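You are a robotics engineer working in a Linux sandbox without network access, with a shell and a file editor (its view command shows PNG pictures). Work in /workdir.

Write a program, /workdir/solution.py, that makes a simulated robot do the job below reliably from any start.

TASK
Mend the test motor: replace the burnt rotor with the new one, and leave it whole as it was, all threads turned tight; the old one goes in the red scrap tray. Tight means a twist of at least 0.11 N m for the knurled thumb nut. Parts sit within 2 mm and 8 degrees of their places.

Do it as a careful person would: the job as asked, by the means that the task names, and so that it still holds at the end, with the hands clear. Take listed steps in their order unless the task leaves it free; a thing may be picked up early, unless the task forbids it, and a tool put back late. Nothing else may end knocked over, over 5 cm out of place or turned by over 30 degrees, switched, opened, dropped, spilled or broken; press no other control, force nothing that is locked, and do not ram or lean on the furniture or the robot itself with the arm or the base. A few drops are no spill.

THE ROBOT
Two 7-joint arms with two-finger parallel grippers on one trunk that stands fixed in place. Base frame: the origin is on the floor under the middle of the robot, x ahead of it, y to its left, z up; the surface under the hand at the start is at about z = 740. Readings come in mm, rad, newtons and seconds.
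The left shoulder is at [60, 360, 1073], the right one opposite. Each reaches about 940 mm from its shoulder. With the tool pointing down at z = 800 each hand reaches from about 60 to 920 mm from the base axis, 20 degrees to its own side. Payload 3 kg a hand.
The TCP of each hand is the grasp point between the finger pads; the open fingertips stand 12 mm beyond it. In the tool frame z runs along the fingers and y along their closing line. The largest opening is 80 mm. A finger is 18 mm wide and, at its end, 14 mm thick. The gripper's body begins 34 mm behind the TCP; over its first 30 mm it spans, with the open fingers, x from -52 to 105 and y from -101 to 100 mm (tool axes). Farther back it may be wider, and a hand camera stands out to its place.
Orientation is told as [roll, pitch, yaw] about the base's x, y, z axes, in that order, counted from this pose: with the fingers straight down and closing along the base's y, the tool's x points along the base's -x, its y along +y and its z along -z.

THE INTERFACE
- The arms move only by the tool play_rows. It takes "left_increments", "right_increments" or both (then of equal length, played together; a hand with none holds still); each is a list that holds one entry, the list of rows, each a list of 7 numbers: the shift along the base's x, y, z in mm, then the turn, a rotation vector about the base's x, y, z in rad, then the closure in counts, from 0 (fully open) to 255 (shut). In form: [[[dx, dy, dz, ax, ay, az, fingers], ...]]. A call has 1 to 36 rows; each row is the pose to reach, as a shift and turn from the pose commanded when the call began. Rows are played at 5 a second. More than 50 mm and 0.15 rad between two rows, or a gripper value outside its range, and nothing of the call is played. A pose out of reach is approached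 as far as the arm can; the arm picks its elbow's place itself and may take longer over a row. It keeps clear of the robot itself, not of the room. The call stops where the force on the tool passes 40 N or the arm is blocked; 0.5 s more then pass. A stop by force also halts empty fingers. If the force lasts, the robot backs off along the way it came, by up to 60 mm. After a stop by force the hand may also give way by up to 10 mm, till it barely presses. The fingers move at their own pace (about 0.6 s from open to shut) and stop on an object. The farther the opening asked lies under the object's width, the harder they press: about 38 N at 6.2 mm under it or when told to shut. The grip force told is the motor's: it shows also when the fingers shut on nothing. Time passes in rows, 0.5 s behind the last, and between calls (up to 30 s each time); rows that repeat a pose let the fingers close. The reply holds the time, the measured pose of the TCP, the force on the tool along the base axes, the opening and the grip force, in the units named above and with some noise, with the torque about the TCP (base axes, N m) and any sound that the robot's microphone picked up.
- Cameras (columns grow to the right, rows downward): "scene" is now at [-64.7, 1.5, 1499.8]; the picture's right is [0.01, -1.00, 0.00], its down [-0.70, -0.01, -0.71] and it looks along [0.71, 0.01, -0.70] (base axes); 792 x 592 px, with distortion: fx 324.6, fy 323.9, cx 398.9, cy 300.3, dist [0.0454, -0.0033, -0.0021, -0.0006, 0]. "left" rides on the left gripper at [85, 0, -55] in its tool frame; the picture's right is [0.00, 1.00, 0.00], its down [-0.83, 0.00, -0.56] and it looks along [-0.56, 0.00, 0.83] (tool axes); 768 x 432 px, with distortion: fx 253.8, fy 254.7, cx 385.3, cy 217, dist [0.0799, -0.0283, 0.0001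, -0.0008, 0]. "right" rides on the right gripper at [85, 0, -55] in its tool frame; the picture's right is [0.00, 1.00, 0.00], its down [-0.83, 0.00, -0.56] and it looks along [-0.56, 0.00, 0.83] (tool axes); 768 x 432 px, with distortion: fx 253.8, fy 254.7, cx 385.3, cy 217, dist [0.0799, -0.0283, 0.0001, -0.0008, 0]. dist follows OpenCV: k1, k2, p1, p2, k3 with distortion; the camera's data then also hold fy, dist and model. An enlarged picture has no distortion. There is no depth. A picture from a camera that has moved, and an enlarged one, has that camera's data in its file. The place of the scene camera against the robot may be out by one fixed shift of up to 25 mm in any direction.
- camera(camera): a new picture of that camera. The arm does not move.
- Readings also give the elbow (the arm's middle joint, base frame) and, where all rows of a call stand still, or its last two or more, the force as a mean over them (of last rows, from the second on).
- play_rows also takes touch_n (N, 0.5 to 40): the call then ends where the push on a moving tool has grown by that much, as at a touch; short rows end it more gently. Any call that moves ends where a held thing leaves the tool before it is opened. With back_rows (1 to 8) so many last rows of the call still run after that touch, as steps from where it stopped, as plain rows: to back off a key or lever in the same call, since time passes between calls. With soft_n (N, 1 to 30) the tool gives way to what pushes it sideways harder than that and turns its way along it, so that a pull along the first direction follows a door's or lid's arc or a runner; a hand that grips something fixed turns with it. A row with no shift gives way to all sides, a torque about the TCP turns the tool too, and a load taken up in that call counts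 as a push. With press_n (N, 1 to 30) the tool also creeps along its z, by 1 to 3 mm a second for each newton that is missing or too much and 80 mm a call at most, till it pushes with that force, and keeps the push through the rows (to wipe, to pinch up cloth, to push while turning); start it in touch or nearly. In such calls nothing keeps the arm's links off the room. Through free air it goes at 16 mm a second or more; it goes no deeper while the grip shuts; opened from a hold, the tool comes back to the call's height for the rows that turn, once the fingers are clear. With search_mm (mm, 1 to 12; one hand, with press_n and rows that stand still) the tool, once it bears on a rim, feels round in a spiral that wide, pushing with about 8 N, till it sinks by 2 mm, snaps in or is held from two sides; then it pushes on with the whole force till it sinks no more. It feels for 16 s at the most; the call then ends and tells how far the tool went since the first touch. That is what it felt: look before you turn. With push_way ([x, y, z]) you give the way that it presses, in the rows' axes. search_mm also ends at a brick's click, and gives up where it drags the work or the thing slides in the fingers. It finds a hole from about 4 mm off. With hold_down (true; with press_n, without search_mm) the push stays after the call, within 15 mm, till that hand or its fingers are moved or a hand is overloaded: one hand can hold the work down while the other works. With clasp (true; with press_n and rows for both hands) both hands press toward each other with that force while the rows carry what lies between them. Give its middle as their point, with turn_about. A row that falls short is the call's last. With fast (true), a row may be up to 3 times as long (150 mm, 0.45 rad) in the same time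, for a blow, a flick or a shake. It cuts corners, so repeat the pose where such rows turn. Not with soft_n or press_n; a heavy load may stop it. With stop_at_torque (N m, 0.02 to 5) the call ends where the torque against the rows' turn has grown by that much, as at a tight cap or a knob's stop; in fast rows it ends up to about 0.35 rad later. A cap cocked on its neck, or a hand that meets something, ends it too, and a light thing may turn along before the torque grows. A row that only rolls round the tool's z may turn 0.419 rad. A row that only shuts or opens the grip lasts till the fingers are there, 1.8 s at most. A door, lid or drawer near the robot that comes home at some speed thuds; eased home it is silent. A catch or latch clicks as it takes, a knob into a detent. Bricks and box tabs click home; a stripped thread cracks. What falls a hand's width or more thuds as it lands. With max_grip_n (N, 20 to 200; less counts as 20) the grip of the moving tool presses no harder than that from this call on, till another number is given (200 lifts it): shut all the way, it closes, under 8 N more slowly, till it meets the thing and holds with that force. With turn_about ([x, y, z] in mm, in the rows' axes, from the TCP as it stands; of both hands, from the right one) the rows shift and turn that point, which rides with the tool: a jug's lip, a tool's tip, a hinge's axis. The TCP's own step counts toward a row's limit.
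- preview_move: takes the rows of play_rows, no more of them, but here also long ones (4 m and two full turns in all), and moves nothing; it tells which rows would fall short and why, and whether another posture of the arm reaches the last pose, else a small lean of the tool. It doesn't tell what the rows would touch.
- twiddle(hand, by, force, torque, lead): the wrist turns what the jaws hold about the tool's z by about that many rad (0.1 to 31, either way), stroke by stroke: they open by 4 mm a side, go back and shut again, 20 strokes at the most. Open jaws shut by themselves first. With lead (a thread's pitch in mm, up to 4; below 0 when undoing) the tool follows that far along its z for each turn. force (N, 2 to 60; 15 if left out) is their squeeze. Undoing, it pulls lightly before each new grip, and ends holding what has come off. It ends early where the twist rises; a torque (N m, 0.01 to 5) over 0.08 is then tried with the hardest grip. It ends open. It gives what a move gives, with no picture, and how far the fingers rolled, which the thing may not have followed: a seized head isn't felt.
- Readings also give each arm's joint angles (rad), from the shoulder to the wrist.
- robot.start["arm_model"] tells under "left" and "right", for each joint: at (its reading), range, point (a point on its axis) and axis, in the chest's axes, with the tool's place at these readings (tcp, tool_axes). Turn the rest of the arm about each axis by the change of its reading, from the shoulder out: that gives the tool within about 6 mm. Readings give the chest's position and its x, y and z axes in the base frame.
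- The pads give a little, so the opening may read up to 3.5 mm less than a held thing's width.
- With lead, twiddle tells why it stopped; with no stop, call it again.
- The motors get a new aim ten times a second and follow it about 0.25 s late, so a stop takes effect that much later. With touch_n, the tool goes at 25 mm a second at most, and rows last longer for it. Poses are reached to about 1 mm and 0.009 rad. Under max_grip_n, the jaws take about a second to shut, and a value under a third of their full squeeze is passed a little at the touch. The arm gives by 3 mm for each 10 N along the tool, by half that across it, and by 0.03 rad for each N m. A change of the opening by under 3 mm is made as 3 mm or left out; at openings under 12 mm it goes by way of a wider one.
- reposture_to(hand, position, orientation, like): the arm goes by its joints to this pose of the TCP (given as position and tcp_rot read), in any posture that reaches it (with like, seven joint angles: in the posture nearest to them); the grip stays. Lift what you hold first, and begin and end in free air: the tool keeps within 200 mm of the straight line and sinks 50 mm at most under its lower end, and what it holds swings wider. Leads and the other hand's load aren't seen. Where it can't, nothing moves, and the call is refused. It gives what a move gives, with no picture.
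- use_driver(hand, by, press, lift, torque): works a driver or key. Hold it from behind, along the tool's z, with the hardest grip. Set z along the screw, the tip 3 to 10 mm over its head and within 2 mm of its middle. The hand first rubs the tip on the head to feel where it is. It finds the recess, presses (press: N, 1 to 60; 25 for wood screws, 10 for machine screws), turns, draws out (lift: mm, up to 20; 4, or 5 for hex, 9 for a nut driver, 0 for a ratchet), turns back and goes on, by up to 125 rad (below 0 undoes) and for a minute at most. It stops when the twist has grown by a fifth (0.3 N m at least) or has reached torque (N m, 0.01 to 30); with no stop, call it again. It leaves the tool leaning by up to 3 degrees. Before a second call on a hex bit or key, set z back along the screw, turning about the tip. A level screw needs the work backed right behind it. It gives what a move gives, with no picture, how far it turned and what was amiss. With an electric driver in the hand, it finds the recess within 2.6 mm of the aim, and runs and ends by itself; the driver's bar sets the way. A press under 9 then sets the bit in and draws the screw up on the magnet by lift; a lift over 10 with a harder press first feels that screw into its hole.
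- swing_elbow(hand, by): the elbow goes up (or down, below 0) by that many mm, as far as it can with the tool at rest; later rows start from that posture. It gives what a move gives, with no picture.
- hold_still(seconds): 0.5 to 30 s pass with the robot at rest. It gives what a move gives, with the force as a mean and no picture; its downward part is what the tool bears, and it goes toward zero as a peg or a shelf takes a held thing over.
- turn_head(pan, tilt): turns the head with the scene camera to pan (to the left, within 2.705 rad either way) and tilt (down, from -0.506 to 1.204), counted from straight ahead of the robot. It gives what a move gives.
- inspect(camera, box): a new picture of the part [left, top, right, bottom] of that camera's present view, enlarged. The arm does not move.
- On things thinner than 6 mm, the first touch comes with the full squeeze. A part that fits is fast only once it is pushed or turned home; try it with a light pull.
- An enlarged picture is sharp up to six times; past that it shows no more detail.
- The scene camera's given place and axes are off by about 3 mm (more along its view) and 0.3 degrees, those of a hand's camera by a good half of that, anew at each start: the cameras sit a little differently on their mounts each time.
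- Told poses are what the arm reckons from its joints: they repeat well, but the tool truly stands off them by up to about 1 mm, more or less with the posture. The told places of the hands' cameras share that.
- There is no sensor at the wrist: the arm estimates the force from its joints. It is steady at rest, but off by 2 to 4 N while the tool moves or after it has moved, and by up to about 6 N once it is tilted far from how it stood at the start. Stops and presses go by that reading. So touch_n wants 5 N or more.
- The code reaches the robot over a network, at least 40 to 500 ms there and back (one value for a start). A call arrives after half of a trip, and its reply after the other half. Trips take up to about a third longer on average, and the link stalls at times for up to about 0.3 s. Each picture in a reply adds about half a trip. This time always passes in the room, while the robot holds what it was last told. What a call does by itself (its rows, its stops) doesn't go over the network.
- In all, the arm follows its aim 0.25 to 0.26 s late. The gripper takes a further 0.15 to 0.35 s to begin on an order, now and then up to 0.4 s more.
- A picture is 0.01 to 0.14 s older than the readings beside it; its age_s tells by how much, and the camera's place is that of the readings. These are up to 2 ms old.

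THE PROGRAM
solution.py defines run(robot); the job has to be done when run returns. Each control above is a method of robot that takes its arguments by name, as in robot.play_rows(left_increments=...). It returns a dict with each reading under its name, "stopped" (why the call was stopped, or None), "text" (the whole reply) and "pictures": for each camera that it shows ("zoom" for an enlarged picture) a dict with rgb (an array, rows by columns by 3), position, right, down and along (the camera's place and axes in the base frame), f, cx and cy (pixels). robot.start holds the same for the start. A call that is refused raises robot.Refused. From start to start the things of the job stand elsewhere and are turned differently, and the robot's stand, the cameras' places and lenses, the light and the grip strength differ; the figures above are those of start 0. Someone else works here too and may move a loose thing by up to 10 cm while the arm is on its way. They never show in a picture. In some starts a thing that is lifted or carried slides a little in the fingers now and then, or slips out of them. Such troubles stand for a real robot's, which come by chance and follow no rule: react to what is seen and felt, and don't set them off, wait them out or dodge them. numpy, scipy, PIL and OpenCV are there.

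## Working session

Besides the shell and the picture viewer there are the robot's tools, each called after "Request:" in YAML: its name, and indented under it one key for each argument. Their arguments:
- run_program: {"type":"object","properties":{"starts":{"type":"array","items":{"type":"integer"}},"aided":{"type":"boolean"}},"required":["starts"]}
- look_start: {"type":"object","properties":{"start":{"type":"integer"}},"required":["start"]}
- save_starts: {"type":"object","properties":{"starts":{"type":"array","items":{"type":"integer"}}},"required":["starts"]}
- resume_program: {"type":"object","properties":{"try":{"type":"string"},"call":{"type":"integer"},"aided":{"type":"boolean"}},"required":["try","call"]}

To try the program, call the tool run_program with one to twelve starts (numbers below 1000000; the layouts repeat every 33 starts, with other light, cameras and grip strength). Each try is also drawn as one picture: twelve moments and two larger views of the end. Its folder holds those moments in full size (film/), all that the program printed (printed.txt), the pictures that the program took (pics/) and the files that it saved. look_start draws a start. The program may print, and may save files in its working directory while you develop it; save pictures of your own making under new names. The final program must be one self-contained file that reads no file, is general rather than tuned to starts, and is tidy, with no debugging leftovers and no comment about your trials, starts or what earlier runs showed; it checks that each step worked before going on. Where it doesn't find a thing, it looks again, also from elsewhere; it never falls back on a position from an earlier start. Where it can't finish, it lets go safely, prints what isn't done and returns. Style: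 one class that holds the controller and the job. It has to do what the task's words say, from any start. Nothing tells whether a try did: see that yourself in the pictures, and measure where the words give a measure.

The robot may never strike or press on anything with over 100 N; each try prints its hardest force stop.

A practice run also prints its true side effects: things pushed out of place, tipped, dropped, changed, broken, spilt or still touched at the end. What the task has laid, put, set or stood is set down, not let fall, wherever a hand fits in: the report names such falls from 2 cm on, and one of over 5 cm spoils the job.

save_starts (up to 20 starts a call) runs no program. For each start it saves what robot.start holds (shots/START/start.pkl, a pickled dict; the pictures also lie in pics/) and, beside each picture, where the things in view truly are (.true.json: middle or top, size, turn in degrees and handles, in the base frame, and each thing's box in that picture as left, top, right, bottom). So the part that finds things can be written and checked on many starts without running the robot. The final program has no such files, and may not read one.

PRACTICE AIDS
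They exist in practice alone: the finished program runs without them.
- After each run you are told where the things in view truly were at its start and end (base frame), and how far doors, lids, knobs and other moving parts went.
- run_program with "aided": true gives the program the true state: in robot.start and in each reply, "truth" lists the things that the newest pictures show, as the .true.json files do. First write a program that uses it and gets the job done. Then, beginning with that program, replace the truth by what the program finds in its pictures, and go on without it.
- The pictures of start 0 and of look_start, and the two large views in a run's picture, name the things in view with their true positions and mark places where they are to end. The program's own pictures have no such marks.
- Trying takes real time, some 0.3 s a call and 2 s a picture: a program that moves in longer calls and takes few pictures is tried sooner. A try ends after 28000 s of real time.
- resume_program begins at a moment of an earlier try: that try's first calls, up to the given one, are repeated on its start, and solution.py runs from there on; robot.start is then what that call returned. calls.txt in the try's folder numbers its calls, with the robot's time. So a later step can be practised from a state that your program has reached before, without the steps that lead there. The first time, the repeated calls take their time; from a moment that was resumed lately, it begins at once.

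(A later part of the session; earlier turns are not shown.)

View /workdir/pics/v.png

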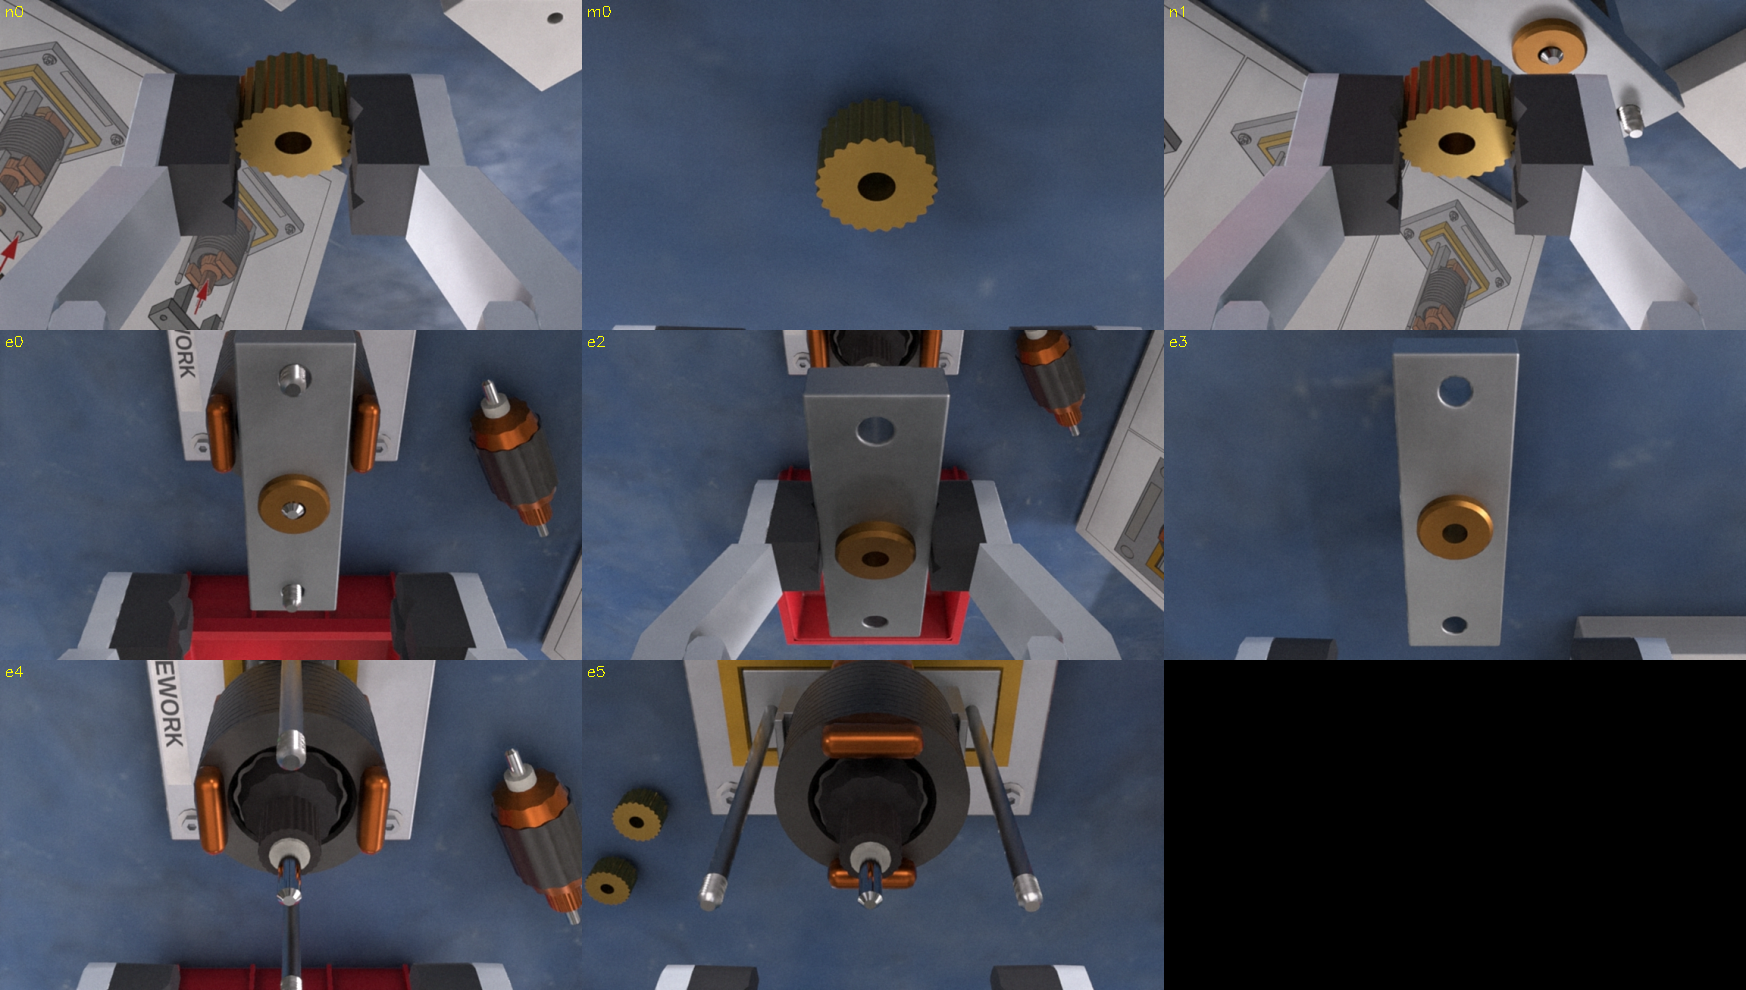

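```bash
cd /workdir; ls; ls dev dev/src runs; cat dev/src/a_head.py dev/src/b_parts.py
```

```text
dev
mont.py
pics
runs
shots
solution.py
start0
tab.py
dev:
an1.py
cat.py
dbg.py
e1.py
e2.py
e3.py
e4.py
e5.py
fake.py
geo.py
kin0.py
kin1.py
mk.sh
src
viz.py
xlib.py

dev/src:
a_head.py
b_parts.py
c_motion.py

runs:
002_start1
004_start0
005_start0
006_start0
007_start0
008_start0
009_start0
"""Mend the test motor: change its burnt rotor for the new one and close it up again.

Lengths are in mm and angles in rad, in the robot's base frame. A pose is a pair (p, R).
"""
import cv2
import numpy as np
from scipy.spatial.transform import Rotation

HANDS = ("left", "right")
SIDE = {"left": 1, "right": -1}
UP = np.array([0.0, 0.0, 1.0])
EYE = np.eye(3)
DOWN = np.diag([-1.0, 1.0, -1.0])


def unit(v):
    v = np.asarray(v, float)
    return v / np.linalg.norm(v, axis=-1, keepdims=True)


def turn(rotvec):
    return Rotation.from_rotvec(rotvec).as_matrix()


def rotvec(R):
    return Rotation.from_matrix(R).as_rotvec()


def wrap(angle):
    return (angle + np.pi) % (2 * np.pi) - np.pi


def level(angle):
    return np.array([np.cos(angle), np.sin(angle), 0.0])


def frame(z, y):
    """The axes with this z whose y is nearest to the given one."""
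    z = unit(z)
    y = unit(y - z * (y @ z))
    return np.column_stack([np.cross(y, z), y, z])


def upright(yaw):
    """The tool pointing down."""
    return turn(UP * yaw) @ DOWN


def lean_and_yaw(R):
    """Splits a tool orientation so that R = turn(lean) @ upright(yaw)."""
    axis = np.cross(-UP, R[:, 2])
    size = np.linalg.norm(axis)
    lean = axis * np.arctan2(size, -R[2, 2]) / max(size, 1e-9)
    rest = turn(-lean) @ R @ DOWN
    return lean, np.arctan2(rest[1, 0], rest[0, 0])


def line(start, end, laps=0, step=40.0):
    """Poses from start to end, one row apart; laps adds whole turns of the wrist."""
    (lean0, yaw0), (lean1, yaw1) = lean_and_yaw(start[1]), lean_and_yaw(end[1])
    shift, lean, yaw = end[0] - start[0], lean1 - lean0, wrap(yaw1 - yaw0) + 2 * np.pi * laps
    count = int(max(np.linalg.norm(shift) / step, (np.linalg.norm(lean) + abs(yaw)) / 0.14)) + 1
    return [(start[0] + shift * f, turn(lean0 + lean * f) @ upright(yaw0 + yaw * f))
            for f in np.arange(1, count + 1) / count]


def boxes(*corners):
    """Boxes from pairs of opposite corners; the rows of one are middle, half sizes and three axes."""
    low, high = np.array(corners, float).transpose(1, 0, 2)
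    return np.array([[(a + b) / 2, np.abs(b - a) / 2, *EYE] for a, b in zip(low, high)])


def placed(shape, p, R):
    """The boxes of a shape at one pose or at many."""
    out = np.einsum("...ij,bkj->...bki", R, shape)
    out[..., 0, :] += np.asarray(p)[..., None, :]
    out[..., 1, :] = shape[:, 1]
    return out


def box_gap(a, b):
    """The widest gap along a separating axis between each box of a and each of b."""
    a = a[..., None, :, :]
    u, v = np.broadcast_arrays(a[..., 2:, :], b[:, 2:])
    crossed = np.cross(u[..., :, None, :], v[..., None, :, :]).reshape(*u.shape[:-2], 9, 3)
    axes = np.concatenate([u, v, crossed], -2)
    size = np.linalg.norm(axes, axis=-1)
    reach = (np.abs(axes @ u.swapaxes(-1, -2)) @ a[..., 1, :, None]
             + np.abs(axes @ v.swapaxes(-1, -2)) @ b[:, 1, :, None])
    gap = (np.abs(axes @ (b[:, 0] - a[..., 0, :])[..., None]) - reach)[..., 0]
    return np.where(size > 1e-3, gap / np.maximum(size, 1e-3), -np.inf).max(-1)


def point_gap(p, b):
    """The signed distance from each point to each box."""
    d = np.abs(np.einsum("bij,...bj->...bi", b[:, 2:], p[..., None, :] - b[:, 0])) - b[:, 1]
    return np.linalg.norm(np.maximum(d, 0), axis=-1) + np.minimum(d.max(-1), 0)


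def finger_boxes(opening):
    return boxes(*[((-wide, side * opening / 2, back), (wide, side * (opening / 2 + thick), front))
                   for side in (-1, 1)
                   for wide, thick, back, front in ((9, 14, -8, 12), (10, 21, -20, -8), (11, 27, -34, -20))])


# The hand with its camera, in the tool frame.
HAND = boxes(((-24, -101, -60), (24, 101, -34)), ((-33, -101, -126), (33, 101, -60)),
             ((-52, -25, -100), (-20, 25, -45)), ((62, -22, -85), (105, 22, -34)),
             ((20, -10, -105), (80, 10, -50)))
# Balls round the right arm: the joint each follows, its place from the wrist with all joints at zero, its radius.
LINKS = np.array([(3, 82, 0, -384, 72), (3, 40, 0, -330, 62), (4, 0, 0, -265, 57), (4, 0, 10, -210, 56),
                  (4, 0, 45, -160, 48), (4, 0, 70, -120, 42), (4, 0, 85, -80, 40), (4, 0, 85, -40, 45),
                  (4, 0, 80, 0, 52), (5, 0, 10, 0, 56), (5, -44, 0, -10, 55), (5, -88, 0, -45, 48),
                  (5, -88, 0, 20, 48), (6, -88, 0, 70, 47), (6, -148, 0, 85, 30), (6, -28, 0, 85, 30)])

# Each thing's frame has z up as it stands in use. The motor's has y along the row of studs.
SHAPES = {
    "table": boxes(((0, -900, -40), (1200, 900, 0))),
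    "leaflet": np.concatenate([placed(boxes(((-10, -210, 0), (0, 210, 306))), np.zeros(3), turn([0, -0.518, 0])),
                               boxes(((-193, -210, 0), (-151, 210, 255)))]),
    "tray": boxes(((-65, -80, 0), (-56, 80, 40)), ((56, -80, 0), (65, 80, 40)),
                  ((-65, -80, 0), (65, -71, 40)), ((-65, 71, 0), (65, 80, 40))),
    "holder": boxes(((-30, -35, 0), (30, 35, 16))),
    "motor": boxes(((-48, -61, 0), (48, 61, 11)), ((-22, -48, 0), (22, 48, 16)), ((-25, -25, 0), (25, 25, 70)),
                   ((-25, -13, 0), (25, 13, 79)), ((-2.5, -35.5, 0), (2.5, -30.5, 107)),
                   ((-2.5, 30.5, 0), (2.5, 35.5, 107))),
    "bridge": boxes(((-12, -41, -8), (12, 41, 3)), ((-8, -25, -32), (8, 25, -8))),
    "nut": boxes(((-9, -9, -13), (9, 9, 0))),
    "rotor": boxes(((-14, -14, -25), (14, 14, 25)), ((-7, -7, -32), (7, 7, 40)), ((-2.5, -2.5, -42), (2.5, 2.5, 54))),
}
```

```bash
cd /workdir; cat dev/src/c_motion.py; cat dev/dbg.py; cat dev/e5.py; cat dev/mk.sh
```

```text
class MotorRepair:
    def __init__(self, robot):
        self.robot = robot
        self.state = robot.start
        self.arms = {hand: self.arm_model(hand) for hand in HANDS}
        self.opening = {hand: 80.0 for hand in HANDS}
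        self.held = {hand: None for hand in HANDS}
        self.things = {"table": (UP * 740.0, EYE)}

    # ---- The arms' model

    def arm_model(self, hand):
        told = self.robot.start["arm_model"][hand]
        chest, axes = np.array(self.state["chest position"]), np.array(self.state["chest axes"])
        arm = {"at": np.array(told["at"]), "range": np.array(told["range"]),
               "point": told["point"] @ axes + chest, "axis": unit(told["axis"] @ axes),
               "tcp": told["tcp"] @ axes + chest, "tool": (told["tool_axes"] @ axes).T}
        R, t = self.chain(arm, np.zeros(7))
        balls = R[5] @ arm["point"][5] + t[5] + LINKS[:, 1:4] * [1, -SIDE[hand], 1]
        arm["balls"] = np.einsum("kji,kj->ki", R[LINKS[:, 0]], balls - t[LINKS[:, 0]])
        return arm

    @staticmethod
    def chain(arm, q):
        """How each link has turned and shifted from the model's posture at the joint angles q."""
        steps = turn((arm["axis"] * (q - arm["at"])[..., None]).reshape(-1, 3)).reshape(*q.shape, 3, 3)
        R, t = [EYE], [np.zeros(3)]
        for i in range(7):
            R.append(R[-1] @ steps[..., i, :, :])
            t.append(t[-1] + (R[-2] - R[-1]) @ arm["point"][i])
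        return np.stack(R[1:], -3), np.stack(t[1:], -2)

    def balls(self, hand, q):
        R, t = self.chain(self.arms[hand], q)
        link = LINKS[:, 0]
        return np.einsum("...kij,kj->...ki", R[..., link, :, :], self.arms[hand]["balls"]) + t[..., link, :]

    def miss(self, hand, q, p, R):
        """The way from the tool to the pose (in m and rad) and what each joint does to the tool."""
        arm = self.arms[hand]
        turns, shifts = self.chain(arm, q)
        last = turns[..., 6, :, :]
        tcp = last @ arm["tcp"] + shifts[..., 6, :]
        axes = np.einsum("...kij,kj->...ki", turns, arm["axis"])
        points = np.einsum("...kij,kj->...ki", turns, arm["point"]) + shifts
        error = np.concatenate([(p - tcp) / 1000, rotvec(R @ (last @ arm["tool"]).swapaxes(-1, -2))], -1)
        return error, np.concatenate([np.cross(axes, tcp[..., None, :] - points) / 1000, axes], -1)

    @staticmethod
    def joint_step(error, effect):
        step = (effect @ np.linalg.solve(effect.swapaxes(-1, -2) @ effect + 1e-5 * np.eye(6), error[..., None]))[..., 0]
        return step * 0.3 / np.maximum(np.abs(step).max(-1, keepdims=True), 0.3)

    def joint_room(self, hand, q):
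        """How far the posture is from a joint's end, a stretched elbow and a straight wrist."""
        low, high = self.arms[hand]["range"].T
        return np.minimum(np.minimum(q - low, high - q).min(-1), np.minimum(q[..., 3] - 0.55, q[..., 5] - 0.25))

    def postures(self, hand, p, R):
        """Joint angles with the elbow up for many poses, and their joint room (below 0: out of reach)."""
        arm = self.arms[hand]
        q = np.tile([0, 0.6, 0, 1.5, 0, 1.0, 0], (len(p), 1))
        out = p - arm["point"][0]
        q[:, 0] = np.arctan2(out[:, 1], out[:, 0]) * arm["axis"][0, 2]
        error, effect = self.miss(hand, q, p, R)
        q[:, 6] = (error[:, 3:] * effect[:, 6, 3:]).sum(1)
        for _ in range(25):
            error, effect = self.miss(hand, q, p, R)
            effect[:, 2] = 0
            q += self.joint_step(error, effect)
            q[:, 3] = np.maximum(q[:, 3], 0.55)
        middle = arm["range"][6].mean()
        q[:, 6] = middle + wrap(q[:, 6] - middle)
        return q, np.where(np.abs(error).max(1) < 5e-4, self.joint_room(hand, q), -1.0)

    def trace(self, hand, q, poses):
        """The joint angles that the robot will take along the poses, or None where it can't follow."""
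        path = []
        for p, R in poses:
            for _ in range(3):
                error, effect = self.miss(hand, q, p, R)
                q = q + self.joint_step(error, effect)
            if np.abs(error).max() > 2e-3 or self.joint_room(hand, q) < -0.02:
                return None
            path.append(q)

    # ---- Clearance

    def obstacles(self, hand, skip=()):
        """Boxes round all that stands about, and round the other arm."""
        other = HANDS[hand == "left"]
        found = [placed(SHAPES[name.split()[-1]], *pose) for name, pose in self.things.items() if name not in skip]
        found.append(placed(np.concatenate([HAND, boxes(((-11, -67, -34), (11, 67, 12)))]), *self.pose(other)))
        balls = zip(self.balls(other, self.joints(other)), LINKS[:, 4])
        found.append(boxes(*[(middle - radius, middle + radius) for middle, radius in list(balls)[2::2]]))
        return np.concatenate(found)

    def clearance(self, hand, q, p, R, opening, skip=(), load=None):
        """The least gap at each pose; the arm's counts a third, as its shape and place are less sure."""
        around = self.obstacles(hand, skip)
        gap = (point_gap(self.balls(hand, q), around).min(-1) - LINKS[:, 4]).min(-1) / 3
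        near = around[point_gap(p, around).min(0) < 200]
        if len(near):
            gap = np.minimum(gap, box_gap(placed(HAND, p, R), near).min((1, 2)))
        around = self.obstacles(hand, (*skip, "table"))
        near = around[point_gap(p, around).min(0) < 130]
        if len(near):
            tips = finger_boxes(opening) if load is None else np.concatenate([finger_boxes(opening), load])
            gap = np.minimum(gap, box_gap(placed(tips, p, R), near).min((1, 2)))
        return gap

    def rate(self, hand, poses, opening, skip=()):
        """A mark for each pose, about the clearance in mm; below 0 it is unfit."""
        p, R = map(np.array, zip(*poses))
        q, room = self.postures(hand, p, R)
        mark = np.full(len(p), -99.0)
        for part in np.array_split(np.flatnonzero(room > 0), len(p) // 100 + 1):
            if len(part):
                mark[part] = np.minimum(self.clearance(hand, q[part], p[part], R[part], opening, skip), 50 * room[part])
        return mark

    # ---- Moving

    def call(self, control, **arguments):
        self.state = getattr(self.robot, control)(**arguments)
        return self.state["stopped"]

    def pose(self, hand):
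        return (np.array(self.state[hand + "_position"], float),
                Rotation.from_euler("xyz", self.state[hand + "_tcp_rot"]).as_matrix() @ DOWN)

    def joints(self, hand):
        return np.array(self.state[hand + "_joint angles"], float)

    def width(self, hand):
        return self.state[hand + "_gripper_width"]

    def row(self, hand, shift=(0, 0, 0), spin=(0, 0, 0)):
        return [*map(float, shift), *map(float, spin), float(np.clip((80 - self.opening[hand]) * 255 / 80, 0, 255))]

    def rows(self, hand, rows, **options):
        return self.call("play_rows", **{hand + "_increments": [rows]}, **options)

    def play(self, hand, poses, **options):
        """Goes through the poses; returns why the robot stopped short, or None."""
        base = self.pose(hand)
        for i in range(0, len(poses), 21):
            part = poses[i:i + 21]
            stopped = self.rows(hand, [self.row(hand, p - base[0], rotvec(R @ base[1].T)) for p, R in part], **options)
            if stopped:
                return stopped
            base = part[-1]
        return None

    def move(self, hand, pose, step=40.0, **options):
        return self.play(hand, line(self.pose(hand), pose, step=step), **options)

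    def shift(self, hand, by, step=40.0, **options):
        p, R = self.pose(hand)
        return self.move(hand, (p + by, R), step, **options)

    def settle(self, hand, pose):
        """Comes to the pose as closely as the arm can."""
        for _ in range(4):
            p, R = self.pose(hand)
            if np.linalg.norm(pose[0] - p) < 0.35 and np.linalg.norm(rotvec(pose[1] @ R.T)) < 0.005:
                break
            self.move(hand, pose)

    def jaws(self, hand, opening, **options):
        self.opening[hand] = opening
        return self.rows(hand, [self.row(hand)], **options)

    def raise_elbow(self, hand):
        if abs(self.joints(hand)[2]) > 0.2:
            self.call("swing_elbow", hand=hand, by=300)

    def route(self, hand, goal):
        """The lowest way to the pose that is clear of everything, or None."""
        start, q = self.pose(hand), self.joints(hand)
        opening = max(self.opening[hand], self.width(hand))
        load = None
        if self.held[hand]:
            name, p, R = self.held[hand]
            load = placed(SHAPES[name.split()[-1]], p, R)
        best, best_gap = None, 0.0
        lowest = max(start[0][2], goal[0][2])
        table = self.things["table"][0][2]
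        for height in [None, lowest] + [table + h for h in (100, 150, 200, 260, 330, 400) if table + h > lowest + 10]:
            for laps in (0, 1, -1):
                if height is None:
                    poses = line(start, goal, laps)
                else:
                    up, over = ((np.append(p[:2], height), R) for p, R in (start, goal))
                    poses = line(start, up) + line(up, over, laps) + line(over, goal)
                path = self.trace(hand, q, poses)
                if path is None:
                    continue
                p, R = map(np.array, zip(start, *poses))
                gaps = self.clearance(hand, np.vstack([q, path]), p, R, opening, load=load)
                gap = gaps.min() - min(gaps[0], gaps[-1], 15.0) + 15.0 if gaps[1:].min() > min(gaps[0], 0) else -1.0
                if gap >= 14:
                    return poses
                if gap > best_gap:
                    best, best_gap = poses, gap
        return best

    def travel(self, hand, goal):
        """Goes to a pose in free air and raises the elbow there."""
        poses = self.route(hand, goal)
        if poses is None:
            self.raise_elbow(hand)
            poses = self.route(hand, goal)
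        if poses is None:
            raise RuntimeError("the %s arm finds no clear way" % hand)
        self.play(hand, poses)
        self.raise_elbow(hand)


import pickle, time
np.set_printoptions(precision=2, suppress=True, linewidth=200)
class Dbg(MotorRepair):
    verbose = True
    def call(self, control, **k):
        r = super().call(control, **k)
        l = self.state; self.ncall = getattr(self, 'ncall', 0) + 1
        with open('log.pkl', 'ab') as f: pickle.dump((control, k, {a: b for a, b in l.items() if a != 'pictures'}), f)
        h = k.get('hand') or ('left' if 'left_increments' in k else 'right')
        ex = [x[:150] for x in l['text'].split('\n') if not x.startswith(('left_', 'right_', 't:', 'chest', 'head', 'stops so far')) and 'joints allow' not in x]
        if self.verbose or ex:
            print(' ', l['t'], control[:5], h[0], l[h + '_position'], l[h + '_tcp_rot'], 'F', l[h + '_wrist_force'], 'w', l[h + '_gripper_width'], l[h + '_gripper_force'], 'q', l[h + '_joint angles'][2], l[h + '_joint angles'][6], ex or '')
        return r
    def tell(self, *names, cam='right'):
        r = self.robot.camera(camera=cam)
        print('   truth', [(t['name'], t['centre'], t['yaw'], t.get('tilt')) for t in r.get('truth', []) if 'centre' in t and any(n in t['name'] for n in names)])
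    def snap(self, h, name, P=None, size=80):
        if P is None:
            r = self.robot.camera(camera=h); p = r['pictures'][h]
        else:
            t, R = self.pose(h); c = t + R @ [85, 0, -55.]; A = R @ np.array([[0, 1, 0], [-.8266, 0, -.5627], [-.5627, 0, .8266]]).T
            q = A.T @ (np.array(P, float) - c); x = q[:2] / q[2]; x = x * (1 + .08 * (x @ x) - .028 * (x @ x) ** 2); u, v = 254 * x + [385, 217]; r = 254 * size / 2 / q[2]
            r = self.robot.inspect(camera=h, box=[float(b) for b in (max(0, u - r), max(0, v - r), min(768, u + r), min(432, v + r))]); p = r['pictures']['zoom']
        cv2.imwrite(name + '.png', p['rgb'][:, :, ::-1])
        pickle.dump(dict(pic=p, last={k: v for k, v in self.state.items() if k != 'pictures'}, truth=r.get('truth')), open(name + '.pkl', 'wb'))
    def start0(self):
        Z = lambda x, y, a=0: (np.array([x, y, 740.]), turn(UP * np.radians(a)))
        self.things.update({'leaflet': Z(570, -121, 1), 'tray': Z(720, 105), 'holder': Z(720, -300), 'motor': Z(720, -120)})
        for h in HANDS:
            self.opening[h] = 0 if self.state[h + '_gripper_force'] > 5 else round(self.width(h))
def strokes(j,h,n,sg):
    for i in range(n):
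        p,R=j.pose(h); ax=R[:,2]
        j.opening[h]=10; rows=[j.row(h)]+[j.row(h,-sg*UP*0.66*k/13,ax*sg*0.4*k) for k in (*range(1,14),13)]
        j.opening[h]=26; rows+=[j.row(h,-sg*UP*0.66,ax*sg*0.4*k) for k in range(13,-1,-1)]
        j.rows(h,rows)
def ready(j,h,p,sg):
    j.opening[h]=27
    q,_=j.postures(h,np.array([p]),np.array([DOWN]))
    mid=(q[0,6]+0.785)*-SIDE[h]
    j.travel(h,(p+UP*25,upright(mid)))
    j.rows(h,[j.row(h,spin=UP*sg*2.6*k/7) for k in range(1,8)])
    j.settle(h,(p+UP*12,upright(mid+sg*2.6)))
    j.move(h,(p,upright(mid+sg*2.6)),step=6)
def run(robot):
    j=Dbg(robot); j.start0(); h='right'
    j.travel('left',(np.array([600,430,1080.]),DOWN))
    for k,y in enumerate((-153,-87)):
        ready(j,h,np.array([720,y,859.]),-1)
        strokes(j,h,7,-1)
        j.call('twiddle',hand=h,by=-15,lead=-0.8,force=30); j.opening[h]=10
        j.tell('nut','frame')
        j.shift(h,UP*20)
        j.snap(h,'n%d'%k,j.pose(h)[0],50)
        j.travel(h,(np.array([800,-230-60*k,775.]),DOWN))
        j.shift(h,-UP*22,step=3,touch_n=5)
        j.jaws(h,30)
        j.shift(h,UP*40)
        j.snap(h,'m%d'%k,[800,-230-60*k,750],50)
    j.opening[h]=40
    j.travel(h,(np.array([720,-120,880.]),upright(np.pi/2)))
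    j.snap(h,'e0',[720,-120,840],80)
    j.move(h,(np.array([720,-120,842.]),upright(np.pi/2)),step=10)
    j.jaws(h,0)
    j.shift(h,UP*50,step=5)
    j.snap(h,'e2',[720,-120,880],80)
    j.tell('bridge','frame','stator','burnt')
    j.travel(h,(np.array([790,-400,890.]),upright(np.pi/2)))
    j.shift(h,-UP*108)
    j.shift(h,-UP*15,step=3,touch_n=5)
    j.jaws(h,40)
    j.shift(h,UP*50)
    j.snap(h,'e3',[790,-400,760],80)
    j.travel(h,(np.array([720,-120,880.]),upright(np.pi/2)))
    j.snap(h,'e4',[720,-120,820],80)
    j.travel(h,(np.array([720,-120,880.]),upright(0)))
    j.snap(h,'e5',[720,-120,820],80)
    j.travel(h,(np.array([600,-450,1080.]),DOWN))
#!/bin/bash
cd /workdir/dev; cat src/*.py dbg.py "$@" > /workdir/solution.py
```

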